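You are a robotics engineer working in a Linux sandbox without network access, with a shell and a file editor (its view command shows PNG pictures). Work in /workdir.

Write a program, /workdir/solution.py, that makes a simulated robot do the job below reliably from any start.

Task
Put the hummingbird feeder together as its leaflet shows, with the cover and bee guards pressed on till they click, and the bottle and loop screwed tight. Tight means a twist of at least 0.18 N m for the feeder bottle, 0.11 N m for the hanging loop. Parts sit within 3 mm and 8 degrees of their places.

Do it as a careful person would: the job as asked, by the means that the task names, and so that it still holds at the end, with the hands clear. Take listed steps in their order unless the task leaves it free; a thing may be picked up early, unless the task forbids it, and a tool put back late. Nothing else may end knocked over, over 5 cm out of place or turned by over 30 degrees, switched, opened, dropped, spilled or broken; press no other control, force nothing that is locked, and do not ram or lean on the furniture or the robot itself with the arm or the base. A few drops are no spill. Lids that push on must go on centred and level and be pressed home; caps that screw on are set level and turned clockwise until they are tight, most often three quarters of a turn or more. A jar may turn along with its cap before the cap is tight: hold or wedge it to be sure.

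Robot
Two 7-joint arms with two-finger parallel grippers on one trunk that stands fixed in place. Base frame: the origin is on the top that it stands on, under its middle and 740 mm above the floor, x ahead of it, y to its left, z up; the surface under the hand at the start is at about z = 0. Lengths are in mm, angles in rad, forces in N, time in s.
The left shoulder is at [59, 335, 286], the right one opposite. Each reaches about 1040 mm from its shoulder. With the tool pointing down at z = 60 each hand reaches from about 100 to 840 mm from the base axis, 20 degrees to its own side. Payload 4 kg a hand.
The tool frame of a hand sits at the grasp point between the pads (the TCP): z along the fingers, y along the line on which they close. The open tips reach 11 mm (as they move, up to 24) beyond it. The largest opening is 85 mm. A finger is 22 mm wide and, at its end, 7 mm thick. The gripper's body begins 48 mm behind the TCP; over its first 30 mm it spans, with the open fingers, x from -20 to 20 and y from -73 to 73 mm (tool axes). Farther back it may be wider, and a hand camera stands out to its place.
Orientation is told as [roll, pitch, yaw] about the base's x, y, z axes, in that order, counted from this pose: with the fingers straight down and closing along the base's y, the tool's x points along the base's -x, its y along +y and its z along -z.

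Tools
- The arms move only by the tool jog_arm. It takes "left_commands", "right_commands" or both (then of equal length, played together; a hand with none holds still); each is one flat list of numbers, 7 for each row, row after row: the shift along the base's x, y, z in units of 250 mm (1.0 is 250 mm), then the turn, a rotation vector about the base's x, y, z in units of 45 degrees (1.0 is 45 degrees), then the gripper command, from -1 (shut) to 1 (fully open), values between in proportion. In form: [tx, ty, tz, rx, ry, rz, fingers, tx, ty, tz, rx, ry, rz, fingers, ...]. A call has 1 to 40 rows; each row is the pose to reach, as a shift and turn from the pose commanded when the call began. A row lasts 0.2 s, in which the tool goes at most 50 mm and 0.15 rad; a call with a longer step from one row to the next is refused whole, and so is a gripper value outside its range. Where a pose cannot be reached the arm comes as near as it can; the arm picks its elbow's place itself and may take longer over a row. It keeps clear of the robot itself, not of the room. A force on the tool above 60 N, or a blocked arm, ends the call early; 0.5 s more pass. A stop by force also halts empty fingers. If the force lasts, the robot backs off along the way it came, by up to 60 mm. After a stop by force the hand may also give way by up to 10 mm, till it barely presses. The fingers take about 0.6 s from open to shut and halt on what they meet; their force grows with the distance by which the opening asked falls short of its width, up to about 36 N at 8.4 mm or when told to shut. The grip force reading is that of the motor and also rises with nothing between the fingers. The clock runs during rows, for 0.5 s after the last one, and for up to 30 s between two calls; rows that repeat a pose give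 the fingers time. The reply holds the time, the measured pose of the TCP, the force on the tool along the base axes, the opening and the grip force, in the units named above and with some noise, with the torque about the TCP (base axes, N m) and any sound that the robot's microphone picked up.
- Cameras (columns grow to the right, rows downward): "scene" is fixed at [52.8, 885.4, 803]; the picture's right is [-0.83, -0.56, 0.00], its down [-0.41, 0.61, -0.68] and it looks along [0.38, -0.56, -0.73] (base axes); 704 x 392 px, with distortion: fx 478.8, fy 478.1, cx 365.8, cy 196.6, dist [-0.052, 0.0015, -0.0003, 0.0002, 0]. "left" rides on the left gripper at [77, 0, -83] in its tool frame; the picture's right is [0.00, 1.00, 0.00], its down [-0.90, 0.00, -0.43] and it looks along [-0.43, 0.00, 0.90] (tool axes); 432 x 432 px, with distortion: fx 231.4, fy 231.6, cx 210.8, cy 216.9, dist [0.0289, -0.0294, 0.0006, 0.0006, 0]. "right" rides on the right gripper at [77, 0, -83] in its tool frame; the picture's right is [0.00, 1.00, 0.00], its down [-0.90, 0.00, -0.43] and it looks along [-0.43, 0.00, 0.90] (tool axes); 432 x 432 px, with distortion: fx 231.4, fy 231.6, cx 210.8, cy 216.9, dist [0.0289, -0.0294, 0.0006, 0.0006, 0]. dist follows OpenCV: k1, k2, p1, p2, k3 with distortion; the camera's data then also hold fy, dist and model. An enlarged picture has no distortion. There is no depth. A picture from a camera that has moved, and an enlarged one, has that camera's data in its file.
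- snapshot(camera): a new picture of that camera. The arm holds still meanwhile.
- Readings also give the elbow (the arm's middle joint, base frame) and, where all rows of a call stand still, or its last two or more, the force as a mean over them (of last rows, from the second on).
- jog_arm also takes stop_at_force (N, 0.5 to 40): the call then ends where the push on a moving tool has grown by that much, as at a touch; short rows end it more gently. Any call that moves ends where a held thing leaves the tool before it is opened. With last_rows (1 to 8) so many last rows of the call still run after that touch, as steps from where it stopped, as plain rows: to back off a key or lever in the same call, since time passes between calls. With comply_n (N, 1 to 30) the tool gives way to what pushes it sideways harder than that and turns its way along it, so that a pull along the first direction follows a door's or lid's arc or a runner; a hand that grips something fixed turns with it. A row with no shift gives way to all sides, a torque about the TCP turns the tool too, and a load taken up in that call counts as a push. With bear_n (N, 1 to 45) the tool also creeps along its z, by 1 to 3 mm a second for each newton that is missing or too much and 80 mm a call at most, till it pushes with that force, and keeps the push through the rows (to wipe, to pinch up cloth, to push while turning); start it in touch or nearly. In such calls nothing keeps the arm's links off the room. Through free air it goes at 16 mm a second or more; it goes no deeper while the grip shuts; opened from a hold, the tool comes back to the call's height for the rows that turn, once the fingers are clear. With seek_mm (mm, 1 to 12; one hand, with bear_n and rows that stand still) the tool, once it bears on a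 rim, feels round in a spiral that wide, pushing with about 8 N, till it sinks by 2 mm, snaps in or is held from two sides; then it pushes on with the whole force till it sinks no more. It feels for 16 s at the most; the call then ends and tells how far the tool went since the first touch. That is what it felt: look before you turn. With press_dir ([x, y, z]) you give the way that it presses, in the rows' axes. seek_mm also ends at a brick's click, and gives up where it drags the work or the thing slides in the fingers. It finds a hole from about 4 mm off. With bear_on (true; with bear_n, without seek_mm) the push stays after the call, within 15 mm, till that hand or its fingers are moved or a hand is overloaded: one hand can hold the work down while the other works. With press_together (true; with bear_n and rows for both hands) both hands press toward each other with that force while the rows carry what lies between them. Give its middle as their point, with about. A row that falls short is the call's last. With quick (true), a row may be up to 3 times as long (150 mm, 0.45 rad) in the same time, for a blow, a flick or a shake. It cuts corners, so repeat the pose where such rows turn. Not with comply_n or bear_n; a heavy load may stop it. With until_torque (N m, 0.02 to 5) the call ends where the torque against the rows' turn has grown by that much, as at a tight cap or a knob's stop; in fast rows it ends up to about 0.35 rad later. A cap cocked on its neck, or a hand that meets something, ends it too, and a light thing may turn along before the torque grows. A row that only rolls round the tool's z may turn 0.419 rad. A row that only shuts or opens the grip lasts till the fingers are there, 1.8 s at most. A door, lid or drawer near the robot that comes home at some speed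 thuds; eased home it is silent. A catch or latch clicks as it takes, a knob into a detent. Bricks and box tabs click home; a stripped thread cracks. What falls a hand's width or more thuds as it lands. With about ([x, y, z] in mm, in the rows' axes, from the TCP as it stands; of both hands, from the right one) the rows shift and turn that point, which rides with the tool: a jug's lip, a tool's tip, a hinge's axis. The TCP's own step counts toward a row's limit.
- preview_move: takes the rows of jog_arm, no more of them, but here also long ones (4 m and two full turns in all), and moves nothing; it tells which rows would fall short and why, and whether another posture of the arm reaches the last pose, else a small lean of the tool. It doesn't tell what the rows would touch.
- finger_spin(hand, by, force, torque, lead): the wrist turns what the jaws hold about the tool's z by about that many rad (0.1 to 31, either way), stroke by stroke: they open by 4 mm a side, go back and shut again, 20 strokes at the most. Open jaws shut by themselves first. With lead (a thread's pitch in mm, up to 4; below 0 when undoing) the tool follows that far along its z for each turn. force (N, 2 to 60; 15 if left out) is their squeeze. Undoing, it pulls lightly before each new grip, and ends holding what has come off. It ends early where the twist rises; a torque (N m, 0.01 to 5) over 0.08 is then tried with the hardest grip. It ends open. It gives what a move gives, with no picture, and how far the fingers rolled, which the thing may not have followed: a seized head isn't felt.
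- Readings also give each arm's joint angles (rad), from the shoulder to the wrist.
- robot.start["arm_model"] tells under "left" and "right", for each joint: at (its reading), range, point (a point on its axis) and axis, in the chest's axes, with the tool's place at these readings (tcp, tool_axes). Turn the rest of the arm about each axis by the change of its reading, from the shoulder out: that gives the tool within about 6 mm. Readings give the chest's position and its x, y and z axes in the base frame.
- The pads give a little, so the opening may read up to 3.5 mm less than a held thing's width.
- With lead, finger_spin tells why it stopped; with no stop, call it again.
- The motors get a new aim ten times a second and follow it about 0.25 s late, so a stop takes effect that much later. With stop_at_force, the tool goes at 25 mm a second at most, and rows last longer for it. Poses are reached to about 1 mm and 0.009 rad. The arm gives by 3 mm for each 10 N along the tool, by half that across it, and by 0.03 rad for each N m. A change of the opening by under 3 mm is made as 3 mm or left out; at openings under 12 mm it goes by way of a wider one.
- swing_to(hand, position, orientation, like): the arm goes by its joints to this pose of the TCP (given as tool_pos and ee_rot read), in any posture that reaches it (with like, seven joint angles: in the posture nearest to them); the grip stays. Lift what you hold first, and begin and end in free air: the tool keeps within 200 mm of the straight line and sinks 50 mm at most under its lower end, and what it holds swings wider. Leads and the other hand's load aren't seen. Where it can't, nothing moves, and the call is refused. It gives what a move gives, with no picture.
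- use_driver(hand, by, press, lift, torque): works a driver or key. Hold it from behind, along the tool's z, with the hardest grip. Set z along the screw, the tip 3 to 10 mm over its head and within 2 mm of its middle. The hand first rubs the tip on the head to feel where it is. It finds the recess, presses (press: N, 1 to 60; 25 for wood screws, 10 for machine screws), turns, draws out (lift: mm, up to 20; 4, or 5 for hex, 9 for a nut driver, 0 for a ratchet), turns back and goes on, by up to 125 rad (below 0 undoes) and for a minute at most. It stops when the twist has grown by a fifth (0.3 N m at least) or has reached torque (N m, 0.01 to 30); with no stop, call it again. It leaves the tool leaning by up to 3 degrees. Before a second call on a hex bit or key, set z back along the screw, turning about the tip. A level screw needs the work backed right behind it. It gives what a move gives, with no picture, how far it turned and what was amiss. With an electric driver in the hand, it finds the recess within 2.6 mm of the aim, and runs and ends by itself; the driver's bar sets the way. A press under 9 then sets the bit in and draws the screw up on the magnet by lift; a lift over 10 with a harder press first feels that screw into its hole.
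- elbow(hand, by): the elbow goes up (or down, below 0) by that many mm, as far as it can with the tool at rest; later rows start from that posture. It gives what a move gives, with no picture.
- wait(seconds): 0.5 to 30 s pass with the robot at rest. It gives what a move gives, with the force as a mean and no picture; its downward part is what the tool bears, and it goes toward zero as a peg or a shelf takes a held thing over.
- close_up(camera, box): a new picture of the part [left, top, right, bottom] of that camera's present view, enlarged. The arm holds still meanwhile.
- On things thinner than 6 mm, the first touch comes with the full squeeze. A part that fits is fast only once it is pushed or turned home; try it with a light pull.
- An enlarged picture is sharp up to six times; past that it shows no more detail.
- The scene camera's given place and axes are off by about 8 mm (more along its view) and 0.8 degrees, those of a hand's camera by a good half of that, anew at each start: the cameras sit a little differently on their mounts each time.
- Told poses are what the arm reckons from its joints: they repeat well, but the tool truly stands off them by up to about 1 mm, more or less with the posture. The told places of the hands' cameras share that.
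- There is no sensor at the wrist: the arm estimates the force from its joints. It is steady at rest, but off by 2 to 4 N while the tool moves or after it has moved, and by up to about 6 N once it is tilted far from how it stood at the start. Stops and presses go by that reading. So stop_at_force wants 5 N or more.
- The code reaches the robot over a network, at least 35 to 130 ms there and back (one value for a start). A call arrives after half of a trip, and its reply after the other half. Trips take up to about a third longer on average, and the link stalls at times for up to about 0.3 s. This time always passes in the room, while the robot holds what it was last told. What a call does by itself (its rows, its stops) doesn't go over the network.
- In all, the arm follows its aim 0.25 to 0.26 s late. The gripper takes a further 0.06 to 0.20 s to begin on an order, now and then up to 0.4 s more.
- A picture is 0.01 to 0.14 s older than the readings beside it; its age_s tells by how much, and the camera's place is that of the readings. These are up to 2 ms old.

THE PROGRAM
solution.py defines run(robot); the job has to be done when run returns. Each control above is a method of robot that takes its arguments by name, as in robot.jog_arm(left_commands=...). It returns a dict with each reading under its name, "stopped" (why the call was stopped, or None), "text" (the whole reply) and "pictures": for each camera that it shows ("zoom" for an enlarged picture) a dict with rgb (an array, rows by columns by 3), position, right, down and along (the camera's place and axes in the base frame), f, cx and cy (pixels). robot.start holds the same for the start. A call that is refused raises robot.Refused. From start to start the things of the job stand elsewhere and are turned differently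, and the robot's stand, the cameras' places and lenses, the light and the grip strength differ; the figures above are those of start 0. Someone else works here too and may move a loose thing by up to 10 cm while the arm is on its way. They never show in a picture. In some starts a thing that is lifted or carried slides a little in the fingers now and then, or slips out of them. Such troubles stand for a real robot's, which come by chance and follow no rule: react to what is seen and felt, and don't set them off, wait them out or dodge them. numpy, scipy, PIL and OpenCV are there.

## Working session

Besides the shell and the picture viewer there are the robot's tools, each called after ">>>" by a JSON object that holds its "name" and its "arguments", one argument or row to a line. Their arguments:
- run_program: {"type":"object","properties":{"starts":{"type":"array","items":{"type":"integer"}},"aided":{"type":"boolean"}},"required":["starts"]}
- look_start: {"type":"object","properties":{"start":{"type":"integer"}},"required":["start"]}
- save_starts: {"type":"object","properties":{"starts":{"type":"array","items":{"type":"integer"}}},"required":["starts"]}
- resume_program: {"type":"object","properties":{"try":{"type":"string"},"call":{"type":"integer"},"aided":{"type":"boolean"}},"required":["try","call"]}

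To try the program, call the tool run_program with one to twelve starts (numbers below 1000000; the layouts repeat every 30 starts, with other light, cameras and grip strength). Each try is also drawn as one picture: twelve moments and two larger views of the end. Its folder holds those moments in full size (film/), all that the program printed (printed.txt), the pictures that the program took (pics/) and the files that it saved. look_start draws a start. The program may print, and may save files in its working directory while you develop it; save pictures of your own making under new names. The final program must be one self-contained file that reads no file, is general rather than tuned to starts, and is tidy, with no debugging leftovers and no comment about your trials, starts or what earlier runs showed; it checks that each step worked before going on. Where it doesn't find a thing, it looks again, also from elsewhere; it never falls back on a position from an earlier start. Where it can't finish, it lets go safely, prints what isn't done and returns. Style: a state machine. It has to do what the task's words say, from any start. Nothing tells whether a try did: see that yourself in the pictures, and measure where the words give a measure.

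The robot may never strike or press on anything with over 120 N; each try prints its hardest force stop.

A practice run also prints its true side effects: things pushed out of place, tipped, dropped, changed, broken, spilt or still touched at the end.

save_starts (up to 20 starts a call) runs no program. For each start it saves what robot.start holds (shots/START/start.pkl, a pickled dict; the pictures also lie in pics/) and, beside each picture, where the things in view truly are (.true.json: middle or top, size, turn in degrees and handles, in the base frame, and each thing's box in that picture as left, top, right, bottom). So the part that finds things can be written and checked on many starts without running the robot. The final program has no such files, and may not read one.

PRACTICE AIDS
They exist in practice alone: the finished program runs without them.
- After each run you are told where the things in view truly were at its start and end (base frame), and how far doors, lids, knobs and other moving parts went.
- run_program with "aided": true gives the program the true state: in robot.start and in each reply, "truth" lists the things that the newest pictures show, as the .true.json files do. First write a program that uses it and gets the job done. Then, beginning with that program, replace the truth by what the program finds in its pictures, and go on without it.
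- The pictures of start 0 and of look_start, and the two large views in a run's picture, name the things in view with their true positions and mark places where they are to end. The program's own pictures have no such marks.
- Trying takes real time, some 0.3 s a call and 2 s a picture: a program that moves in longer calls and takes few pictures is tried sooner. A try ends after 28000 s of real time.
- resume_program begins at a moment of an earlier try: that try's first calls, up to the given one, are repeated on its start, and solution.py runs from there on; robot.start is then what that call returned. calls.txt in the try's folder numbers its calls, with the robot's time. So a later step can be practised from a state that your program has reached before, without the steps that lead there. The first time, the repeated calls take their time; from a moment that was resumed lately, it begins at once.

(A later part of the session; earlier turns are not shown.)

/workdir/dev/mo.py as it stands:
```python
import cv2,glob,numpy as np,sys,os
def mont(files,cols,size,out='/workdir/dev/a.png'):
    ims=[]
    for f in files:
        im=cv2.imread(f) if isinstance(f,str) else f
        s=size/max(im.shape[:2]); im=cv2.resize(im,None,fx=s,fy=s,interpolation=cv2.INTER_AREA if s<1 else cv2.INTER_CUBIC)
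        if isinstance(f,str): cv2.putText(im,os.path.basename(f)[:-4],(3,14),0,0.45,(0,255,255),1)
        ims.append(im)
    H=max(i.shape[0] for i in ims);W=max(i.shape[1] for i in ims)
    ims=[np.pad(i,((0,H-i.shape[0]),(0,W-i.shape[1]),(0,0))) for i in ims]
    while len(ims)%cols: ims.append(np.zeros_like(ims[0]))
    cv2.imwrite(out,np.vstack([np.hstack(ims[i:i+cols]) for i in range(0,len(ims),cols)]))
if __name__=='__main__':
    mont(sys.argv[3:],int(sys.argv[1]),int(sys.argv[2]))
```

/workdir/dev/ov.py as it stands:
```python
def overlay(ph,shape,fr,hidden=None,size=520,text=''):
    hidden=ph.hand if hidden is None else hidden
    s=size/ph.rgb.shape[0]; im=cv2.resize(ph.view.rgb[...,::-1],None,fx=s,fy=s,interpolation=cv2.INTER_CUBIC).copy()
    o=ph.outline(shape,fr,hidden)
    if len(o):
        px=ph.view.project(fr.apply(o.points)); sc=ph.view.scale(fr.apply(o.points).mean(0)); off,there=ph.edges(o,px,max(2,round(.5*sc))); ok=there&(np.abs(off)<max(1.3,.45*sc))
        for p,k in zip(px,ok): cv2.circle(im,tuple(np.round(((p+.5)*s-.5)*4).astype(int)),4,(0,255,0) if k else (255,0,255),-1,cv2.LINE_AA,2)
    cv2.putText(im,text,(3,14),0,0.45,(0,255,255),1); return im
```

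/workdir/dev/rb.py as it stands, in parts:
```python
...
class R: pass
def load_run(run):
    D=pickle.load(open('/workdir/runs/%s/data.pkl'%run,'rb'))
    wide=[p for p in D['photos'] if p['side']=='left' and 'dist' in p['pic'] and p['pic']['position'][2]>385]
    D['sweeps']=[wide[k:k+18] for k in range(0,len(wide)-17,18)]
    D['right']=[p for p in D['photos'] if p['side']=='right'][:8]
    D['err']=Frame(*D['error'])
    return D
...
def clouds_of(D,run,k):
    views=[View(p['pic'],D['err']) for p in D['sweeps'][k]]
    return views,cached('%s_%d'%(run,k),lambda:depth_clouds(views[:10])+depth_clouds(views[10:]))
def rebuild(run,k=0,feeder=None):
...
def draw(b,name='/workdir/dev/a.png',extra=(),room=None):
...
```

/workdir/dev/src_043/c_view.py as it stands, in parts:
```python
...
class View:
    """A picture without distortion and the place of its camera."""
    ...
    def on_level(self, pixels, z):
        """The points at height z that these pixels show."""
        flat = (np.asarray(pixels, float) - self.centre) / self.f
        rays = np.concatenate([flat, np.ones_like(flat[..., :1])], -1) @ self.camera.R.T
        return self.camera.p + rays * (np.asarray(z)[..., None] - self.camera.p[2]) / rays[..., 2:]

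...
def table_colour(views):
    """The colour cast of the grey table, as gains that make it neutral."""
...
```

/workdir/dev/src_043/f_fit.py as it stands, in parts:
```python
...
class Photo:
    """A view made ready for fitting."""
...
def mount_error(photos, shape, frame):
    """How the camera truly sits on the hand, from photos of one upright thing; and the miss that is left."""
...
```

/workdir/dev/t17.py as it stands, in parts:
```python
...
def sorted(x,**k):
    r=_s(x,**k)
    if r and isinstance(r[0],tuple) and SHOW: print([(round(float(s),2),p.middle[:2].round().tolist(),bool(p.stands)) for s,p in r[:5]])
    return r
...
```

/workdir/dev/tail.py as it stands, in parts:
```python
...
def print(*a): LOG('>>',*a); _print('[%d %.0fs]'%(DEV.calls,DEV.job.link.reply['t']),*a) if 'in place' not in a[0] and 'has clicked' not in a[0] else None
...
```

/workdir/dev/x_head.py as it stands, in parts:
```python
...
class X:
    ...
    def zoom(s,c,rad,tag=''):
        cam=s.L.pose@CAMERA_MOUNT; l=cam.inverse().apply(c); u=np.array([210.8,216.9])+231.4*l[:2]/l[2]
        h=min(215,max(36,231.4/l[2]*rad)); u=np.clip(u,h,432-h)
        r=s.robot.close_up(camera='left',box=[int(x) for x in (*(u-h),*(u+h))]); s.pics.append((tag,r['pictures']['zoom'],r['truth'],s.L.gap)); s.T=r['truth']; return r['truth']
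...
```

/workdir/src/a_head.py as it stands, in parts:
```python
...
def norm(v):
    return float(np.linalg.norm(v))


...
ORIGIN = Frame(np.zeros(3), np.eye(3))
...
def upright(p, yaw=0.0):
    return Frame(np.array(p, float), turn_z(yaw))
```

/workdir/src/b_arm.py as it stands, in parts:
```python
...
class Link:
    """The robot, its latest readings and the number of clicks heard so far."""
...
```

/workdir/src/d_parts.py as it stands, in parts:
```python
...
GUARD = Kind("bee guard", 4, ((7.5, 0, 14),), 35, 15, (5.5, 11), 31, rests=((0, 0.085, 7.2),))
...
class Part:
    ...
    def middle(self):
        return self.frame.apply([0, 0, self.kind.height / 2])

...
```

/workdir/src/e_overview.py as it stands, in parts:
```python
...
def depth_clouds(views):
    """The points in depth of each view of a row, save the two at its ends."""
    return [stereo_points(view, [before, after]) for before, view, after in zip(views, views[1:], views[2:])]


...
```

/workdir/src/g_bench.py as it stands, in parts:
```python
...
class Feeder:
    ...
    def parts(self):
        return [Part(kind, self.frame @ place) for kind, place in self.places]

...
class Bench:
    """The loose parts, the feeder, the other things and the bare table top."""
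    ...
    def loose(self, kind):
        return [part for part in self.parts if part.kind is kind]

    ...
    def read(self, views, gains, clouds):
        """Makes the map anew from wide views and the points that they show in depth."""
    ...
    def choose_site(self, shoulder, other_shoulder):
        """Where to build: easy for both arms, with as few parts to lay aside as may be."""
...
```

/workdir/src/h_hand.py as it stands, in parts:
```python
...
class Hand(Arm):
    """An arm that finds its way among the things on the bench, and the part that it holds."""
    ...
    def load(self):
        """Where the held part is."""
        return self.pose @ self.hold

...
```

```bash
cd /workdir && cat src/c_view.py src/f_fit.py; cat dev/rb.py
```

```text
# --------------------------------------------------------------------------- pictures

class View:
    """A picture without distortion and the place of its camera."""

    def __init__(self, picture, mount_error, gap=FULL_OPENING):
        self.gap = gap
        self.rgb = np.ascontiguousarray(picture["rgb"])
        self.f, self.centre = picture["f"], np.array([picture["cx"], picture["cy"]]) - 0.5
        if "dist" in picture:
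            lens = [[self.f, 0, self.centre[0]], [0, picture["fy"], self.centre[1]], [0, 0, 1]]
            ideal = [[self.f, 0, self.centre[0]], [0, self.f, self.centre[1]], [0, 0, 1]]
            maps = cv2.initUndistortRectifyMap(np.array(lens), np.array(picture["dist"], float), None,
                                               np.array(ideal), self.rgb.shape[1::-1], cv2.CV_32FC1)
            self.rgb = cv2.remap(self.rgb, *maps, cv2.INTER_CUBIC, borderMode=cv2.BORDER_REPLICATE)
        self.told = told_camera(picture)
        self.tool = self.told @ CAMERA_MOUNT.inverse()
        self.camera = self.told @ mount_error

    def project(self, points):
        local = (np.asarray(points, float) - self.camera.p) @ self.camera.R
        return self.centre + self.f * local[..., :2] / np.maximum(local[..., 2:], 1e-3)

    def on_level(self, pixels, z):
        """The points at height z that these pixels show."""
        flat = (np.asarray(pixels, float) - self.centre) / self.f
        rays = np.concatenate([flat, np.ones_like(flat[..., :1])], -1) @ self.camera.R.T
        return self.camera.p + rays * (np.asarray(z)[..., None] - self.camera.p[2]) / rays[..., 2:]

    def scale(self, point):
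        """Pixels per mm at a point."""
        return self.f / ((point - self.camera.p) @ self.camera.R[:, 2])

    def behind(self, centres, radii):
        """A mask of the pixels that balls in the base frame hide."""
        rows, cols = np.mgrid[1:self.rgb.shape[0]:3, 1:self.rgb.shape[1]:3]
        rays = np.dstack([cols - self.centre[0], rows - self.centre[1], np.full(rows.shape, self.f)])
        rays /= np.linalg.norm(rays, axis=2, keepdims=True)
        local = (centres - self.camera.p) @ self.camera.R
        limit = (local ** 2).sum(1) - radii ** 2
        hidden = (rays @ local[limit > 0].T > np.sqrt(limit[limit > 0])).any(2)
        return cv2.resize(hidden.astype(np.uint8), self.rgb.shape[1::-1], interpolation=cv2.INTER_NEAREST) > 0

    def behind_hand(self, margin):
        balls = hand_balls(self.gap)
        balls = balls[(balls[:, 0] < 50) & (balls[:, 2] > -120)]
        return self.behind(self.tool.apply(balls[:, :3]), balls[:, 3] + margin)

    def level_map(self, z):
        """The homography from x and y on a level to pixels."""
        lens = np.array([[self.f, 0, self.centre[0]], [0, self.f, self.centre[1]], [0, 0, 1]])
        return lens @ self.camera.R.T @ np.c_[[1, 0, 0], [0, 1, 0], z * UP - self.camera.p]


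def ramp(value, low, high):
    return np.clip((value - low) / (high - low), 0, 1)


def sample(image, pixels):
    """Values of an image between its pixels; NaN outside."""
    pixels = np.asarray(pixels, np.float32)
    grid = pixels.reshape(-1, pixels.shape[-2], 2)
    values = cv2.remap(image, grid, None, cv2.INTER_LINEAR, borderMode=cv2.BORDER_CONSTANT,
                       borderValue=(math.nan,) * 4)
    return values.reshape(pixels.shape[:-1] + image.shape[2:])


def table_colour(views):
    """The colour cast of the grey table, as gains that make it neutral."""
    pixels = np.vstack([view.rgb[:240:4, ::4].reshape(-1, 3) for view in views]).astype(float) + 1
    tint = pixels / pixels.mean(1, keepdims=True)
    grey = tint[(np.ptp(tint, axis=1) < 0.36) & (pixels.mean(1) > 50) & (pixels.max(1) < 245)]
    centre = np.median(grey, 0)
    for spread in (0.10, 0.07, 0.05):
        centre = np.median(grey[np.abs(grey - centre).max(1) < spread], 0)
    return (1 / centre).astype(np.float32)


def tint_maps(rgb, palest=1.0):
    """For each colour of the kit, how much each pixel is of it (0 to 1)."""
    hue, saturation, _ = cv2.split(cv2.cvtColor(rgb, cv2.COLOR_RGB2HSV))

    def tint(middle, width, least):
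        least = min(least, palest)
        return ramp(np.abs(wrap(hue - middle, 360)), width + 8, width) * ramp(saturation, least, least + 0.15)

    return {"red": tint(0, 12, 0.2), "yellow": tint(47, 8, 0.4), "green": tint(130, 25, 0.16),
            "blue": tint(218, 16, 0.35), "grey": ramp(saturation, 0.34, 0.22)}


def colour_maps(view, gains, per_mm):
    """The tints, and what is white or black against its surroundings."""
    rgb = cv2.GaussianBlur(view.rgb.astype(np.float32) * gains, (0, 0), 0.6) + 4
    small = cv2.resize(np.clip(rgb.mean(2), 0, 255).astype(np.uint8), None, fx=0.25 / per_mm, fy=0.25 / per_mm,
                       interpolation=cv2.INTER_AREA)
    around = cv2.resize(cv2.medianBlur(small, 17), rgb.shape[1::-1]).astype(np.float32) + 1
    maps = tint_maps(rgb)
    return {**maps, "white": maps["grey"] * ramp(rgb.mean(2) / around, 1.06, 1.3),
            "black": ramp(rgb.max(2) / around, 0.72, 0.5)}


# --------------------------------------------------------------------------- fitting outlines to a picture

CUES = ("red", "yellow", "green", "blue", "white", "black", "hole", "rich", "pale")


@dataclass
class Outline:
    """Points on the edges that a shape should show, their outward directions and the cue inside each."""
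    points: np.ndarray
    normals: np.ndarray
    cues: np.ndarray

    def __len__(self):
        return len(self.cues)


@dataclass
class Fit:
    frame: Frame
    support: float      # the share of the outline that the picture bears out
    length: float       # how much of the outline that is, in mm
    doubt: np.ndarray   # standard errors of the shift and the turn


class Photo:
    """A view made ready for fitting."""

    def __init__(self, view, gains):
        self.view = view
        self.rgb = cv2.GaussianBlur(view.rgb.astype(np.float32) * gains, (0, 0), 0.8) + 4
        maps = tint_maps(self.rgb, 0.16)
        maps["white"] = np.log(self.rgb.min(2)) / 0.25
        maps["black"] = maps["hole"] = -np.log(self.rgb.max(2)) / 0.45
        maps["pale"] = self.rgb.min(2) / self.rgb.max(2) / 0.2
        maps["rich"] = -maps["pale"]
        self.cues = np.array([maps[name] for name in CUES], np.float32)
        self.hand = self.mask([view.tool.apply(points) for points in hand_pieces(view.gap)])

    def hull(self, points):
        pixels = np.clip(self.view.project(points), -4000, 4000)
        return pixels, cv2.convexHull(pixels.astype(np.float32), returnPoints=False, clockwise=False)[:, 0]

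    def mask(self, clouds, margin=0.0):
        """The pixels that convex pieces hide, with a margin in mm round them."""
        mask = np.zeros(self.rgb.shape[:2], np.uint8)
        for pixels, order in map(self.hull, clouds):
            cv2.fillConvexPoly(mask, np.round(pixels[order]).astype(np.int32), 1)
        return cv2.distanceTransform(1 - mask, cv2.DIST_L2, 3) <= margin * self.view.scale(self.view.tool.p)

    def outline(self, shape, frame, hidden, spacing=3.5):
        """The visible edges of a shape, a list of convex pieces (cue, points) that is painted from far to near."""
        eye = frame.inverse().apply(self.view.camera.p)[2]
        depths = []
        for cue, points in shape:
            depths.append(depths[-1] if cue == "hole" else abs(points[:, 2].mean() - eye))
        shape = [shape[k] for k in np.argsort(np.negative(depths), kind="stable")]
        painted, found = np.full(hidden.shape, -1, np.int16), []
        for number, (cue, points) in enumerate(shape):
            pixels, order = self.hull(frame.apply(points))
            cv2.fillConvexPoly(painted, np.round(pixels[order] * 8).astype(np.int32), number, shift=3)
            if cue in CUES:
                order = np.r_[order, order[0]]
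                sides = np.diff(pixels[order], axis=0)
                run = np.r_[0, np.cumsum(np.linalg.norm(sides, axis=1) + 1e-6)]
                at = np.interp(np.arange(spacing / 2, run[-1], spacing), run, np.arange(len(run)))
                k = np.minimum(at.astype(int), len(sides) - 1)
                share = (at - k)[:, None]
                found.append(np.c_[points[order[k]] * (1 - share) + points[order[k + 1]] * share,
                                   sides[k, ::-1] * [1, -1] / np.diff(run)[k, None], np.full(len(k), number)])
        found = np.vstack(found)
        points, normals, numbers = found[:, :3], found[:, 3:5], found[:, 5].astype(int)
        pixels = self.view.project(frame.apply(points))
        keep = np.all((pixels > 5) & (pixels < np.subtract(hidden.shape[::-1], 6)), 1)
        points, normals, numbers, pixels = points[keep], normals[keep], numbers[keep], pixels[keep]
        inside, outside = (tuple(np.round(pixels + d * normals).astype(int).T[::-1]) for d in (-1.5, 3))
        cues = np.array([CUES.index(cue) if cue in CUES else -1 for cue, _ in shape] + [-2])
        keep = ((painted[inside] <= numbers) & (painted[outside] < numbers) & (cues[painted[outside]] != cues[numbers])
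                & ~hidden[inside] & ~hidden[outside])
        return Outline(points[keep], normals[keep], cues[numbers[keep]])

    def cue_at(self, cues, pixels):
        cols, rows = (np.clip(np.round(pixels[..., k]).astype(int), 0, self.cues.shape[2 - k] - 1) for k in (0, 1))
        return self.cues[cues[:, None], rows, cols]

    def edges(self, outline, pixels, reach):
        """How far out from each pixel its edge lies, and whether there is one."""
        steps = np.arange(-reach - 4, reach + 5)
        spots = pixels[:, None] + outline.normals[:, None] * steps[:, None]
        profile = self.cue_at(outline.cues, spots)
        drop = profile[:, 2:-6] + profile[:, 1:-7] - profile[:, 6:-2] - profile[:, 7:-1]
        best = (np.minimum(drop / 2, 1.5) * (1 - 0.3 * (steps[4:-4] / reach) ** 2)).argmax(1)
        colours = np.nan_to_num(np.sqrt(sample(self.rgb, spots)))
        slope = np.linalg.norm(colours[:, 2:] - colours[:, :-2], axis=2)
        row = np.arange(len(best))
        peak = best + 1 + slope[row[:, None], best[:, None] + np.arange(1, 6)].argmax(1)
        a, b, c = (slope[row, peak + k] for k in (-1, 0, 1))
        fine = np.clip((a - c) / (2 * np.minimum(a - 2 * b + c, -1e-6)), -0.5, 0.5)
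        return steps[peak + 1] + fine, drop[row, best] > 0.7

    def search(self, shape, frames, reach, hidden):
        """The frame, and its level shift within reach, whose outline matches best."""
        best = (-math.inf, frames[0])
        for frame in frames:
            outline = self.outline(shape, frame, hidden, 5)
            if len(outline) < 8:
                continue
            points = frame.apply(outline.points)
            middle = points.mean(0)
            scale = self.view.scale(middle)
            step = max(2.0, 0.8 * scale, reach * scale / 14)
            grid = np.arange(-round(reach * scale / step), round(reach * scale / step) + 1) * step / scale
            shifts = np.array([(x, y, 0) for x in grid for y in grid if math.hypot(x, y) <= reach * 1.05])
            pixels = self.view.project(points[:, None] + shifts)
            band = outline.normals[:, None] * max(2.5, 0.8 * step)
            drop = self.cue_at(outline.cues, pixels - band) - self.cue_at(outline.cues, pixels + band)
            scores = np.clip(drop, -0.5, 1).mean(0)
            best = max(best, (scores.max(), frame.moved(shifts[scores.argmax()])), key=lambda hit: hit[0])
        return best[1]

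    def fit(self, shape, frame, slack, hidden, reach=2.5, axes=np.eye(3), pivot=0.0):
        """Moves the frame till the outline lies on the edges.

        Slack holds the likely errors of the frame along and about the axes, at the height pivot of the shape.
        """
        slack, start, change = np.array(slack, float), frame, np.zeros(6)
        centre = start.apply([0, 0, pivot])
        scale = self.view.scale(centre)

        def placed(x):
            turn = rotation(axes @ (x[3:] * slack[3:]))
            return Frame(centre + axes @ (x[:3] * slack[:3]) + turn @ (start.p - centre), turn @ start.R)

        for span in (reach, reach * 0.7, reach * 0.45, 0.7, 0.5):
            outline, span = self.outline(shape, frame, hidden), max(2, round(span * scale))
            if len(outline) < 8:
                return Fit(start, 0.0, 0.0, slack)
            pixels = self.view.project(frame.apply(outline.points))
            offset, there = self.edges(outline, pixels, span)
            moves = [self.view.project(placed(change + 0.01 * unit).apply(outline.points)) for unit in np.eye(6)]
            slopes = ((np.array(moves) - pixels) * outline.normals).sum(2).T / 0.01
            step, noise = np.zeros(6), max(0.7, 0.15 * scale)
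            for width in np.geomspace(span, max(noise, span / 5), 5):
                weights = there / (1 + ((offset - slopes @ step) / width) ** 2) ** 2 / (4 * noise ** 2)
                stiffness = slopes.T @ (weights[:, None] * slopes) + np.eye(6)
                step = np.linalg.solve(stiffness, slopes.T @ (weights * offset) - change)
            change += step
            frame = placed(change)
        leeway = 0.4 + 0.009 * np.linalg.norm(outline.points - outline.points.mean(0), axis=1)
        agree = there & (np.abs(offset - slopes @ step) < np.maximum(1.3, leeway * scale))
        return Fit(frame, agree.mean(), agree.sum() * 3.5 / scale, slack * np.sqrt(np.diag(np.linalg.inv(stiffness))))


def mount_error(photos, shape, frame):
    """How the camera truly sits on the hand, from photos of one upright thing; and the miss that is left."""
    x = np.r_[np.zeros(6), frame.p[:2]]
    for reach in (12, 3, 0):
        error, sights = Frame(x[:3], rotation(x[3:6])), []
        for photo in photos:
            photo.view.camera, guess = photo.view.told @ error, upright([*x[6:], 0])
            if reach:
                guess = photo.search(shape, [guess], reach, photo.hand)
            fit = photo.fit(shape, guess, (3, 3, 0, 0, 0, 0), photo.hand, 1.5)
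            if fit.support > 0.4:
                local = photo.view.camera.inverse().apply(fit.frame.apply([0, 0, 10]))
                sights.append((photo.view.told, local[:2] / local[2]))

        def misses(x):
            error = Frame(x[:3], rotation(x[3:6]))
            seen = [(told @ error).inverse().apply([*x[6:], 10]) for told, _ in sights]
            return np.r_[np.ravel([p[:2] - p[2] * ray for p, (_, ray) in zip(seen, sights)]), x[:3] / 25, x[3:6] * 20]

        result = optimize.least_squares(misses, x, loss="soft_l1", f_scale=0.4, x_scale=[1, 1, 1, .005, .005, .005, 1, 1])
        x = result.x
    if len(sights) < 0.8 * len(photos):
        return None, math.inf
    return Frame(x[:3], rotation(x[3:6])), float(np.sqrt(np.mean(result.fun[:-6] ** 2)))
exec(open('/workdir/dev/load.py').read())
import os
np.set_printoptions(precision=1,suppress=True,linewidth=200)
class R: pass
def load_run(run):
    D=pickle.load(open('/workdir/runs/%s/data.pkl'%run,'rb'))
    wide=[p for p in D['photos'] if p['side']=='left' and 'dist' in p['pic'] and p['pic']['position'][2]>385]
    D['sweeps']=[wide[k:k+18] for k in range(0,len(wide)-17,18)]
    D['right']=[p for p in D['photos'] if p['side']=='right'][:8]
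    D['err']=Frame(*D['error'])
    return D
def cached(name,f):
    name='/workdir/dev/cache_%s.pkl'%name
    if not os.path.exists(name): pickle.dump(f(),open(name,'wb'))
    return pickle.load(open(name,'rb'))
def clouds_of(D,run,k):
    views=[View(p['pic'],D['err']) for p in D['sweeps'][k]]
    return views,cached('%s_%d'%(run,k),lambda:depth_clouds(views[:10])+depth_clouds(views[10:]))
def rebuild(run,k=0,feeder=None):
    D=load_run(run); r=R(); r.start=D['start']; link=Link(r); b=Bench()
    if feeder: feeder(b.feeder)
    views,clouds=clouds_of(D,run,k)
    if D['right']:
        D['rclouds']=cached(run+'_r',lambda:depth_clouds([View(p['pic'],ORIGIN) for p in D['right']]))
        b.far_side=[points[(points[:, 1] < -100) & (points[:, 2] > 65)] for points in D['rclouds']]
    b.read(views,table_colour(views),clouds)
    return D,b,Hand(link,'left',b),Hand(link,'right',b),views,clouds
def draw(b,name='/workdir/dev/a.png',extra=(),room=None):
    s=1.0; im=np.full((int(900*s),int(1450*s),3),255,np.uint8)
    def px(x,y): return (int((800-y)*s),int((830-x)*s))
    for i in range(0,b.margins.shape[0],2):
        for j in range(0,b.margins.shape[1],2):
            if b.margins[i,j]>0: cv2.circle(im,px(MAP_LOW[0]+j*CELL,MAP_LOW[1]+i*CELL),3,(225,225,225),-1)
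    for x,y,r,t in (b.room if room is None else room):
        c=cv2.applyColorMap(np.uint8([[min(255,t)]]),cv2.COLORMAP_JET)[0,0]
        cv2.circle(im,px(x,y),int(r*s),tuple(int(v) for v in c),-1)
    for p in b.parts+b.feeder.parts():
        for x,y,r,t in p.columns(): cv2.circle(im,px(x,y),int(r*s),(0,0,0),1)
    for x,y in extra: cv2.drawMarker(im,px(x,y),(255,0,255),0,10)
    for v in range(0,801,100): cv2.putText(im,str(v),px(v,795),0,0.4,(0,0,0))
    for v in range(-600,801,100): cv2.putText(im,str(v),px(-55,v),0,0.4,(0,0,0))
    if name: cv2.imwrite(name,im)
    return im
```

```bash
cd /workdir && ls runs | tail -3; ls -d runs/045* | head -20; cat dev/tail.py | head -150
```

```text
045_start29
045_start3
045_start4
runs/045_start0
runs/045_start1
runs/045_start16
runs/045_start18
runs/045_start21
runs/045_start22
runs/045_start26
runs/045_start27
runs/045_start28
runs/045_start29
runs/045_start3
runs/045_start4


# ======================= development only
import re, pickle, time, traceback, os
NAMES={'feeder basin':BASIN,'feeder cover':COVER,'perch ring':PERCH,'feeder flower':FLOWER,'bee guard':GUARD,'feeder bottle':BOTTLE,'ant moat':MOAT,'hanging loop':LOOP}
np.set_printoptions(precision=1,suppress=True,linewidth=220)
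class DEV: log=[]; truth=[]; n=0; job=None; photos=[]; fits=0; sweeps=[]; t0=time.time(); calls=0
def LOG(*a): DEV.log.append(' '.join(str(x) for x in a))
_print=print
def print(*a): LOG('>>',*a); _print('[%d %.0fs]'%(DEV.calls,DEV.job.link.reply['t']),*a) if 'in place' not in a[0] and 'has clicked' not in a[0] else None
def true_of(kind,p):
    c=[t for t in DEV.truth if NAMES.get(t['name']) is kind]
    t=min(c,key=lambda t:norm(np.subtract(t['centre'],p)),default=None)
    return t and 'T %s d=%s yaw %s tilt %s z %s'%(t['centre'],np.subtract(t['centre'],p),t['yaw'],t['tilt'],t['foot_top_z'])
class Spy:
    def __init__(s,r): s.r=r; s.start=r.start; s.Refused=r.Refused
    def __getattr__(s,name):
        def call(**k):
            DEV.calls+=1
            try: r=getattr(s.r,name)(**k)
            except s.r.Refused as e: LOG('  #%d REFUSED'%DEV.calls,name,e); raise
            if r.get('truth'): DEV.truth=r['truth']
            if name in('jog_arm','elbow'):
                side='right' if 'right_commands' in k or k.get('hand')=='right' else 'left'
                extra=[re.sub(r'stopped in row (\d+) .\w+ hand.: the force.*',r'STOP\1',l)[:170] for l in r['text'].split('\n') if not l.startswith(('left_','right_','chest','t:')) and 'joints allow' not in l and 'approached as far' not in l or 'approached as far' in l and name!='elbow']
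                LOG('  #%d t%.0f'%(DEV.calls,r['t']),side[0],name[:3],len(k.get(side+'_commands',[]))//7,''.join('%s%s'%(a[:2],b) for a,b in k.items() if 'commands' not in a and name!='elbow'),r[side+'_tool_pos'],'F',r[side+'_force'],'g',r[side+'_finger_gap'],'J',np.round(r[side+'_joint angles'],1),*(['Rm',r.get('right_mean force')] if DEV.job.brace else []),*extra)
            elif name=='preview_move' and 'short' in r['text']: LOG('  #%d preview'%DEV.calls,r['text'][:260].replace('\n',' '))
            return r
        return call
def wrapm(cls,name,before=None,after=None):
    f=getattr(cls,name)
    def g(self,*a,**k):
        if before: before(self,*a,**k)
        r=f(self,*a,**k)
        if after: after(self,r,*a,**k)
        return r
    setattr(cls,name,g)
for st in State:
    if st is not State.DONE: wrapm(Job,st.name.lower(),lambda j,st=st:LOG('==',st.name,j.part and j.part.kind.name,'real %.0f'%(time.time()-DEV.t0)))
def overlay(ph,shape,fr,hidden,size=432,text=''):
    s=size/ph.rgb.shape[0]; im=cv2.resize(ph.view.rgb[...,::-1],None,fx=s,fy=s,interpolation=cv2.INTER_CUBIC).copy()
    o=ph.outline(shape,fr,hidden)
    if len(o):
        px=ph.view.project(fr.apply(o.points)); sc=ph.view.scale(fr.apply(o.points).mean(0)); off,there=ph.edges(o,px,max(2,round(.7*sc))); ok=there&(np.abs(off)<max(1.3,.6*sc))
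        for p,k in zip(px,ok): cv2.circle(im,tuple(np.round(((p+.5)*s-.5)*4).astype(int)),3,(0,255,0) if k else (255,0,255),-1,cv2.LINE_AA,2)
    cv2.putText(im,text,(3,14),0,0.45,(0,255,255),1); return im
def spyfit(f):
    def g(photo,shape,guess,hidden,reach,*a,**k):
        t=time.time(); r=f(photo,shape,guess,hidden,reach,*a,**k); DEV.fits+=1
        txt='#%d.%d sup %.2f len %d'%(DEV.calls,DEV.fits,r.support,r.length)
        LOG('   fit',txt,'reach',reach,r.frame.p,'moved',r.frame.p-guess.p,'yaw %.1f'%math.degrees(r.frame.yaw),'doubt %.2f %.2f %.3f'%tuple(r.doubt[[0,1,5]]),'%.1fs'%(time.time()-t))
        cv2.imwrite('fit_%04d_%03d.jpg'%(DEV.calls,DEV.fits),overlay(photo,shape,r.frame,hidden,text=txt)); return r
    return g
find_upright=spyfit(find_upright)
_fp=find_part
def find_part(photo,kind,guess,reach):
    r=_fp(photo,kind,guess,reach)
    if abs(guess.R[2,2])<0.7:
        DEV.fits+=1; p=Part(kind,r.frame); txt='#%d.%d lying sup %.2f len %d'%(DEV.calls,DEV.fits,r.support,r.length)
        if reach<10 or r.support>0.5:
            LOG('   fit',txt,'reach',reach,p.middle,'bearing %.0f rise %.2f roll %.2f'%(math.degrees(p.bearing),r.frame.R[2,2],r.frame.R[2,1])); cv2.imwrite('fit_%04d_%03d.jpg'%(DEV.calls,DEV.fits),overlay(photo,kind.shape,r.frame,photo.hand,text=txt))
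    return r
def _loc(e,r,part): LOG('   located',part.kind.name,part.middle,'yaw %.0f up %.1f'%(math.degrees(part.frame.yaw if part.stands else part.bearing),part.frame.R[2,2]),true_of(part.kind,part.middle))
wrapm(Eye,'locate',after=_loc)
def _feed(e,r,*a,**k):
    f=e.hand.bench.feeder; h=e.hand
    p=f.parts()[min(1,len(f.places)-1)]; LOG('   feeder',f.frame.p,'yaw %.1f'%math.degrees(f.frame.yaw),true_of(p.kind,p.middle))
    if h.held: LOG('   held',true_of(h.held.kind,Part(h.held.kind,h.load).middle))
    else: p=f.parts()[-1]; LOG('   last',p.kind.name,true_of(p.kind,p.middle))
wrapm(Eye,'locate_feeder',after=_feed); wrapm(Eye,'locate_rod',after=_feed)
def _pic(a,r,box=None):
    h=DEV.job.hand; DEV.photos.append(dict(call=DEV.calls,pic=r,truth=DEV.truth,gap=a.gap,held=h.held and h.held.kind.name,load=(h.load.p,h.load.R),side=a.side))
wrapm(Arm,'picture',after=_pic)
def _read(b,r,*a):
    for p in b.parts: LOG('   map',p.kind.name,p.middle,'' if p.stands else 'lying %.0f'%math.degrees(p.bearing))
wrapm(Bench,'read',after=_read)
wrapm(Bench,'choose_site',after=lambda b,r,*a:LOG('   site',b.site,[p.kind.name for p in b.in_the_way(b.loose(BASIN)[0])]))
wrapm(Hand,'reach',after=lambda h,o,*a,**k:LOG('   reached',h.side,o.pose.p,'twist %.2f lean %.0f cost %.1f'%(h.polar(o.pose)[3],math.degrees(o.pose.lean),o.cost)))
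wrapm(Eye,'calibrate',after=lambda e,r,g:LOG('   calibrated',r,e.mount_error.p,rotation_vector(e.mount_error.R)*1000,'offset',e.hand.offset))
def _zlog(h,r,*a,**k):
    if h.held: LOG('     foot',h.load.p)
wrapm(Hand,'feel',after=_zlog); wrapm(Hand,'roll',after=_zlog); wrapm(Hand,'bear',after=_zlog)
def run(robot):
    DEV.job=job=Job(Spy(robot))
    try: job.run()
    except BaseException: LOG(traceback.format_exc()); _print(traceback.format_exc()[-600:])
    finally:
        open('log.txt','w').write('\n'.join(DEV.log)+'\n')
        pickle.dump(dict(photos=DEV.photos,error=(job.eye.mount_error.p,job.eye.mount_error.R),gains=job.eye.gains,start={k:v for k,v in robot.start.items()}),open('data.pkl','wb'))
```

```bash
cd /workdir && ls runs/045_start29 | head -12; tail -8 runs/045_start29/calls.txt; cat runs/045_start29/printed.txt | head; ls runs/045_start29/pics | wc -l; ls runs/045_start29/pics | tail -8; free -m; nproc
```

```text
calls.txt
film
film.png
pics
printed.txt
solution.py
96 119.6 s close_up
97 119.7 s preview_move
98 121.5 s jog_arm
99 123.4 s elbow
100 123.5 s close_up
101 123.6 s preview_move
102 125.2 s jog_arm
103 125.2 s close_up
88
106_zoom.json
106_zoom.png
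110_zoom.json
110_zoom.png
114_zoom.json
114_zoom.png
117_zoom.json
117_zoom.png
               total        used        free      shared  buff/cache   available
Mem:            3984         326        3705          13         151        3657
Swap:              0           0           0
2
```

```bash
cd /workdir && ls runs/045_start29/pics | grep png | tr '\n' ' '; cat runs/045_start29/pics/117_zoom.json; echo; cat runs/045_start29/pics/050_left.json 2>/dev/null | head -50; cat dev/load.py; grep -n "" runs/045_start29/calls.txt | sed -n '60,103p' | awk '{print $1,$2,$4}' | tr '\n' ';'; ls -la --time-style=full-iso runs/045_start29 runs/045_start29/pics/117_zoom.png runs/045_start29/pics/000* | head -20
```

```text
000_left.png 000_right.png 000_scene.png 003_right.png 005_right.png 008_right.png 010_right.png 012_right.png 014_right.png 017_right.png 019_right.png 025_left.png 028_left.png 030_left.png 032_left.png 034_left.png 037_left.png 039_left.png 041_left.png 043_left.png 046_left.png 048_left.png 051_left.png 053_left.png 055_left.png 057_left.png 060_left.png 062_left.png 065_left.png 070_zoom.png 073_zoom.png 076_zoom.png 080_zoom.png 083_zoom.png 086_zoom.png 090_zoom.png 093_zoom.png 096_zoom.png 100_zoom.png 103_zoom.png 106_zoom.png 110_zoom.png 114_zoom.png 117_zoom.png {"position": [301.8, -6.9, 168.5], "right": [0.9495, -0.3137, -0.0017], "down": [-0.2826, -0.8577, 0.4295], "along": [-0.1362, -0.4073, -0.9031], "f": 1389.3, "cx": 214.6, "cy": 215.3, "age_s": 0.039}
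import pickle,glob,sys,time
sys.path.insert(0,'/workdir/dev')
from mo import mont
for f in sorted(glob.glob('/workdir/src/[a-y]_*.py')): exec(compile(open(f).read(),f,'exec'))
ID=Frame(np.zeros(3),np.eye(3))
NAMES={'feeder basin':BASIN,'feeder cover':COVER,'perch ring':PERCH,'feeder flower':FLOWER,'bee guard':GUARD,'feeder bottle':BOTTLE,'ant moat':MOAT,'hanging loop':LOOP}
def true_parts(T):
    parts=[]
    for t in T:
        if t['name'] in NAMES:
            c=t['centre'];k=NAMES[t['name']]; a=math.radians(t['yaw'])
            parts.append(Part(k,lying(k,c,a if k is BOTTLE else a-PI/2) if t['tilt'] else upright([c[0],c[1],0],a)))
    return parts
exec(open('/workdir/dev/ov.py').read())
60:60 93.8 close_up;61:61 93.9 preview_move;62:62 95.7 jog_arm;63:63 95.7 close_up;64:64 95.8 preview_move;65:65 97.4 jog_arm;66:66 97.5 close_up;67:67 97.6 preview_move;68:68 100.2 jog_arm;69:69 100.2 close_up;70:70 100.3 preview_move;71:71 101.9 jog_arm;72:72 102.0 close_up;73:73 102.1 preview_move;74:74 103.8 jog_arm;75:75 103.9 close_up;76:76 104.0 preview_move;77:77 106.6 jog_arm;78:78 106.7 close_up;79:79 106.8 preview_move;80:80 108.6 jog_arm;81:81 108.6 close_up;82:82 108.8 preview_move;83:83 110.3 jog_arm;84:84 110.4 close_up;85:85 110.5 preview_move;86:86 113.1 jog_arm;87:87 113.1 close_up;88:88 113.3 preview_move;89:89 114.8 jog_arm;90:90 114.9 close_up;91:91 115.0 preview_move;92:92 116.8 jog_arm;93:93 116.8 close_up;94:94 117.0 preview_move;95:95 119.5 jog_arm;96:96 119.6 close_up;97:97 119.7 preview_move;98:98 121.5 jog_arm;99:99 123.4 elbow;100:100 123.5 close_up;101:101 123.6 preview_move;102:102 125.2 jog_arm;103:103 125.2 close_up;-rw-r--r-- 1 agent agent    270 1970-01-01 00:00:00.000000000 +0000 runs/045_start29/pics/000_left.json
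-rw-r--r-- 1 agent agent 237013 1970-01-01 00:00:00.000000000 +0000 runs/045_start29/pics/000_left.png
-rw-r--r-- 1 agent agent    267 1970-01-01 00:00:00.000000000 +0000 runs/045_start29/pics/000_right.json
-rw-r--r-- 1 agent agent 225535 1970-01-01 00:00:00.000000000 +0000 runs/045_start29/pics/000_right.png
-rw-r--r-- 1 agent agent    272 1970-01-01 00:00:00.000000000 +0000 runs/045_start29/pics/000_scene.json
-rw-r--r-- 1 agent agent 395032 1970-01-01 00:00:00.000000000 +0000 runs/045_start29/pics/000_scene.png
-rw-r--r-- 1 agent agent 192433 1970-01-01 00:00:00.000000000 +0000 runs/045_start29/pics/117_zoom.png

runs/045_start29:
total 1568
drwxr-xr-x  4 agent agent    4096 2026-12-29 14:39:30.591654726 +0000 .
drwxr-xr-x 93 agent agent    4096 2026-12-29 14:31:53.151635432 +0000 ..
-rw-r--r--  1 agent agent    1989 1970-01-01 00:00:00.000000000 +0000 calls.txt
drwxr-xr-x  2 agent agent    4096 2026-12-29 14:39:29.659654687 +0000 film
-rw-r--r--  1 agent agent 1474965 1970-01-01 00:00:00.000000000 +0000 film.png
drwxr-xr-x  2 agent agent    4096 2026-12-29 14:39:21.595654347 +0000 pics
-rw-r--r--  1 agent agent       0 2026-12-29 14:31:37.903634789 +0000 printed.txt
-rw-r--r--  1 agent agent  104043 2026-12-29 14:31:37.587634776 +0000 solution.py
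```

```bash
cd /workdir && cat runs/045_start29/pics/025_left.json; echo; cat > dev/t40.py <<'E'
exec(open('/workdir/dev/rb.py').read())
import json,resource,faulthandler; faulthandler.enable()
def pic(f):
    d=json.load(open(f[:-3]+'json')); d['rgb']=cv2.imread(f)[...,::-1].copy(); return d
def mem(s): print(s,resource.getrusage(0).ru_maxrss//1024,'MB','%.0fs'%(time.time()-t0),flush=True)
t0=time.time()
P='/workdir/runs/045_start29/pics/'
right=[pic(f) for f in sorted(glob.glob(P+'*_right.png'))[1:]]; left=[pic(f) for f in sorted(glob.glob(P+'*_left.png'))[1:]]; zoom=[pic(f) for f in sorted(glob.glob(P+'*_zoom.png'))]
mem('start')
b=Bench()
b.far_side=[points[(points[:, 1] < -100) & (points[:, 2] > 65)] for points in depth_clouds([View(p,ORIGIN) for p in right])]
mem('far')
def study(err):
    views=[View(p,err) for p in left]; g=table_colour(views)
    clouds=depth_clouds(views[:10])+depth_clouds(views[10:]); mem('clouds %s'%[len(c) for c in clouds])
    b.read(views,g,clouds); mem('read'); return g
g=study(ORIGIN)
for p in b.parts: print(p.kind.name,p.middle)
guard=min(b.loose(GUARD),key=lambda q:norm(q.middle[:2]-View(zoom[-1],ORIGIN).on_level([215,215],7)[:2]))
photos=[Photo(View(p,ORIGIN,85),g) for p in zoom]; mem('photos')
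err,miss=mount_error(photos,GUARD.shape,guard.frame); mem('mount %s'%miss)
b.parts=[]; study(err)
for p in b.parts: print(p.kind.name,p.middle)
start=pickle.load(open('/workdir/shots/29/start.pkl','rb')); r=R(); r.start=start; link=Link(r); L=Hand(link,'left',b); H=Hand(link,'right',b)
b.choose_site(L.shoulder,H.shoulder); mem('site %s'%b.site)
E
python3 dev/t40.py; dmesg 2>/dev/null | tail -5; cat /sys/fs/cgroup/memory.events /sys/fs/cgroup/memory.max /sys/fs/cgroup/memory.peak 2>/dev/null
```

```text
{"position": [424.7, 631.6, 452.8], "right": [-0.1064, 0.9943, 0.0025], "down": [0.8981, 0.0951, 0.4295], "along": [0.4268, 0.0479, -0.9031], "f": 231.4, "cx": 210.8, "cy": 216.9, "fy": 231.6, "dist": [0.0289, -0.0294, 0.0006, 0.0006, 0], "model": "radial", "age_s": 0.019}
start 117 MB 0s
far 330 MB 6s
clouds [20225, 21972, 19187, 18125, 12464, 12029, 6192, 8201, 10445, 8749, 9156, 10310, 13718, 11639] 350 MB 20s
read 350 MB 31s
basin [232. 220.  12.]
cover [192.  350.   16.5]
perch ring [202.  66.  12.]
flower [ 96. 186.   5.]
flower [462.  50.   5.]
flower [ 376. -252.    5.]
flower [342. 146.   5.]
bee guard [286. 348.   7.]
bee guard [334. 304.   7.]
bee guard [318. 214.   7.]
bee guard [278. -80.   7.]
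bottle [346. 494.  28.]
ant moat [412. 364.  11.]
hanging loop [216. 476.  10.]
photos 350 MB 32s
mount 0.11973987147093311 350 MB 32s
clouds [19401, 21810, 19159, 18800, 12525, 12452, 6284, 7915, 12145, 11568, 12826, 12087, 15459, 14081] 487 MB 48s
read 487 MB 59s
basin [232. 216.  12.]
cover [194.  348.   16.5]
perch ring [204.  62.  12.]
flower [ 96. 182.   5.]
flower [346. 140.   5.]
flower [360.  46.   5.]
flower [460.  56.   5.]
bee guard [336. 302.   7.]
bee guard [320. 212.   7.]
bee guard [290. 348.   7.]
bee guard [278. -76.   7.]
bottle [344. 496.  28.]
ant moat [414. 364.  11.]
hanging loop [220. 478.  10.]
site [340. 166.   0.] 487 MB 60s
```

```bash
cd /workdir && for s in 0 1 3 4 16 18 21 22 26 27 28; do echo -n "$s: "; grep "^== " runs/045_start$s/log.txt | head -6 | awk '{printf "%s %s; ",$2,$NF}'; grep "^== " runs/045_start$s/log.txt | tail -1 | awk '{print $NF}' | tr '\n' ' '; stat -c %y runs/045_start$s/solution.py runs/045_start$s/film | cut -c12-19 | tr '\n' ' '; echo; done; stat -c %y runs/045_start29/solution.py runs/045_start29/film; ps aux --sort=-rss | head -5 | cut -c1-150
```

```text
0: START 0; SURVEY 50; CALIBRATE 276; CHOOSE 620; FETCH 622; LAY_BASIN 634; 2315 14:31:36 15:10:49 
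1: START 0; SURVEY 45; CALIBRATE 263; CHOOSE 606; CLEAR_WAY 607; CHOOSE 634; 2266 14:31:51 15:10:15 
3: START 0; SURVEY 49; CALIBRATE 265; CHOOSE 605; CLEAR_WAY 606; CHOOSE 652; 2141 14:31:50 15:08:08 
4: START 0; SURVEY 51; CALIBRATE 274; CHOOSE 615; FETCH 617; LAY_BASIN 630; 1816 14:31:37 15:02:30 
16: START 0; SURVEY 46; CALIBRATE 228; CHOOSE 336; CLEAR_WAY 336; CHOOSE 498; 2722 14:31:21 15:17:30 
18: START 0; SURVEY 47; CALIBRATE 265; CHOOSE 600; CLEAR_WAY 601; CHOOSE 648; 2767 14:31:53 15:18:51 
21: START 0; SURVEY 44; CALIBRATE 189; CHOOSE 320; CLEAR_WAY 321; RECOVER 357; 2261 14:31:22 15:09:44 
22: START 0; SURVEY 51; CALIBRATE 259; CHOOSE 531; FETCH 535; LAY_BASIN 551; 2415 14:31:21 15:12:15 
26: START 0; SURVEY 49; CALIBRATE 257; CHOOSE 502; FETCH 505; LAY_BASIN 520; 2514 14:31:22 15:13:55 
27: START 0; SURVEY 47; CALIBRATE 263; CHOOSE 602; CLEAR_WAY 603; CHOOSE 648; 2259 14:31:53 15:10:11 
28: START 0; SURVEY 47; CALIBRATE 274; CHOOSE 613; FETCH 615; LAY_BASIN 630; 2483 14:31:35 15:13:35 
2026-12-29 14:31:37.587634776 +0000
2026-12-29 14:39:29.659654687 +0000
USER       PID %CPU %MEM    VSZ   RSS TTY      STAT START   TIME COMMAND
root         1  0.5  0.3  67492 14644 ?        S<Ll 04:59   3:38 /process_api --firecracker-init --addr 0.0.0.0:2024 --max-ws-buffer-size 32768 --bloc
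agent     6359  0.0  0.1   7112  4232 ?        R    15:27   0:00 ps aux --sort=-rss
agent      432  0.0  0.0   6000  3484 ?        Ss   04:59   0:00 bash /dev/fd/3
```

```bash
cd /workdir && grep -n "^>>\|map bottle\|== SURVEY\|located bottle" runs/045_start4/log.txt | head -40 | cut -c1-170; n=$(grep -n "map bottle" runs/045_start4/log.txt | tail -1 | cut -d: -f1); sed -n "$((n-2)),$((n+22))p" runs/045_start4/log.txt | cut -c1-200
```

```text
13:== SURVEY None real 51
44:   map bottle [430. 598.  28.] lying 180
91:   map bottle [430. 598.  28.] lying 180
122:>> the basin is in place
162:>> the cover has clicked
169:>> the cover is in place
204:>> the perch ring is in place
235:>> the flower is in place
266:>> the flower is in place
328:>> the flower is in place
359:>> the flower is in place
407:>> the bee guard has clicked
414:>> the bee guard is in place
441:>> the bee guard has clicked
448:>> the bee guard is in place
462:>> mount: the bee guard has slipped out of the fingers
467:== SURVEY bee guard real 1149
490:   map bottle [430. 600.  28.] lying 180
565:>> the bee guard has clicked
572:>> the bee guard is in place
599:>> the bee guard has clicked
606:>> the bee guard is in place
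612:   located bottle [424.8 596.6  28. ] yaw -175 up 0.0 T [425.0, 597.0, 28.0] d=[0.2 0.4 0. ] yaw -175.0 tilt 90 z [0.0, 56.0]
633:   located bottle [467.9 622.6  72.5] yaw 90 up 1.0 T [468.0, 623.0, 73.0] d=[0.1 0.4 0.5] yaw -90.0 tilt 0 z [0.0, 145.0]
641:>> mount: the bottle has slipped out of the fingers
646:== SURVEY bottle real 1517
666:   map bottle [670. 616.  28.] lying 180
672:>> fetch: the left hand did not get through: stopped in row 22 (left hand): the force on the tool passed its limit at 75 N (the readings are from after the stop); the
677:>> fetch: the left hand did not get through: stopped in row 5 (left hand): the force on the tool passed its limit at 60 N (the readings are from after the stop); the 
682:>> fetch: the left hand did not get through: stopped in row 5 (left hand): the force on the tool passed its limit at 75 N (the readings are from after the stop); the 
687:>> fetch: the left hand did not get through: stopped in row 5 (left hand): the force on the tool passed its limit at 74 N (the readings are from after the stop); the 
692:>> fetch: the left hand did not get through: stopped in row 5 (left hand): the force on the tool passed its limit at 74 N (the readings are from after the stop); the 
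697:>> fetch: the left hand did not get through: stopped in row 6 (left hand): the force on the tool passed its limit at 71 N (the readings are from after the stop); the 
702:>> fetch: the left hand did not get through: stopped in row 5 (left hand): the force on the tool passed its limit at 72 N (the readings are from after the stop); the 
707:>> fetch: the left hand did not get through: stopped in row 5 (left hand): the force on the tool passed its limit at 72 N (the readings are from after the stop); the 
712:>> fetch: the left hand did not get through: stopped in row 5 (left hand): the force on the tool passed its limit at 71 N (the readings are from after the stop); the 
717:>> fetch: the left hand did not get through: stopped in row 5 (left hand): the force on the tool passed its limit at 75 N (the readings are from after the stop); the 
722:>> fetch: the left hand did not get through: stopped in row 5 (left hand): the force on the tool passed its limit at 73 N (the readings are from after the stop); the 
727:>> fetch: the left hand did not get through: stopped in row 5 (left hand): the force on the tool passed its limit at 74 N (the readings are from after the stop); the 
732:>> fetch: the left hand did not get through: stopped in row 5 (left hand): the force on the tool passed its limit at 73 N (the readings are from after the stop); the 
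  #513 t756 l jog 4  [231.1, 538.6, 329.8] F [0.5, 1.1, -0.9] g 85.3 J [-0.1 -0.1  0.7  1.9  0.1  1.4 -0.1]
  #515 t758 l jog 4  [137.2, 545.7, 329.6] F [2.4, 1.4, -3.6] g 85.3 J [-0.2 -0.3  0.7  2.   0.2  1.4 -0.4]
   map bottle [670. 616.  28.] lying 180
   map ant moat [464. 298.  11.] 
   map hanging loop [338. 154.  10.] lying 84
== CHOOSE bottle real 1610
== FETCH bottle real 1610
  #518 t794 l jog 22  [671.5, 625.5, 251.5] F [3.4, 0.8, 5.7] g 65.2 J [-0.1  0.8  0.7  0.9 -0.5  1.3 -0.1] stops so far: 1, the hardest at 75 N STOP22
>> fetch: the left hand did not get through: stopped in row 22 (left hand): the force on the tool passed its limit at 75 N (the readings are from after the stop); the commanded pose is now the measure
== RECOVER bottle real 1649
== CHOOSE bottle real 1649
== FETCH bottle real 1649
  #520 t796 l jog 5  [671.2, 621.1, 242.8] F [0.1, 0.5, 3.5] g 68.7 J [-0.1  0.9  0.7  0.9 -0.5  1.3 -0.2] stops so far: 2, the hardest at 75 N STOP5
>> fetch: the left hand did not get through: stopped in row 5 (left hand): the force on the tool passed its limit at 60 N (the readings are from after the stop); the commanded pose is now the measured
== RECOVER bottle real 1655
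== CHOOSE bottle real 1655
== FETCH bottle real 1655
  #522 t799 l jog 5  [671.3, 621.7, 238.9] F [-0.1, -0.3, 5.4] g 68.7 J [-0.1  0.9  0.7  0.9 -0.4  1.3 -0.2] stops so far: 3, the hardest at 75 N STOP5
>> fetch: the left hand did not get through: stopped in row 5 (left hand): the force on the tool passed its limit at 75 N (the readings are from after the stop); the commanded pose is now the measured
== RECOVER bottle real 1667
== CHOOSE bottle real 1667
== FETCH bottle real 1667
  #524 t802 l jog 5  [672.2, 619.9, 237.1] F [1.0, -2.0, 4.1] g 68.7 J [-0.1  0.8  0.7  0.9 -0.4  1.3 -0.2] stops so far: 4, the hardest at 75 N STOP5
>> fetch: the left hand did not get through: stopped in row 5 (left hand): the force on the tool passed its limit at 74 N (the readings are from after the stop); the commanded pose is now the measured
== RECOVER bottle real 1679
```

```bash
cd /workdir && cat > dev/t41.py <<'E'
exec(open('/workdir/dev/rb.py').read())
D,b,L,H,views,clouds=rebuild('045_start4',0); a=draw(b,None,extra=[(670,616),(468,622)],room=b.sure_room)
D=load_run('045_start4'); print(len(D['sweeps']))
views,clouds=clouds_of(D,'045_start4',2)
b.feeder.frame=upright([b.parts[0].frame.p[0],0,0])
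b.read(views,table_colour(views),clouds)
for p in b.parts: print(p.kind.name,p.middle)
c=draw(b,None,room=b.sure_room)
cv2.imwrite('/workdir/dev/a.png',np.hstack([a[:,:750],c[:,:750]]))
E
python3 dev/t41.py
```

```text
3
cover [380.  374.   16.5]
bottle [670. 616.  28.]
ant moat [464. 298.  11.]
hanging loop [338. 154.  10.]
```

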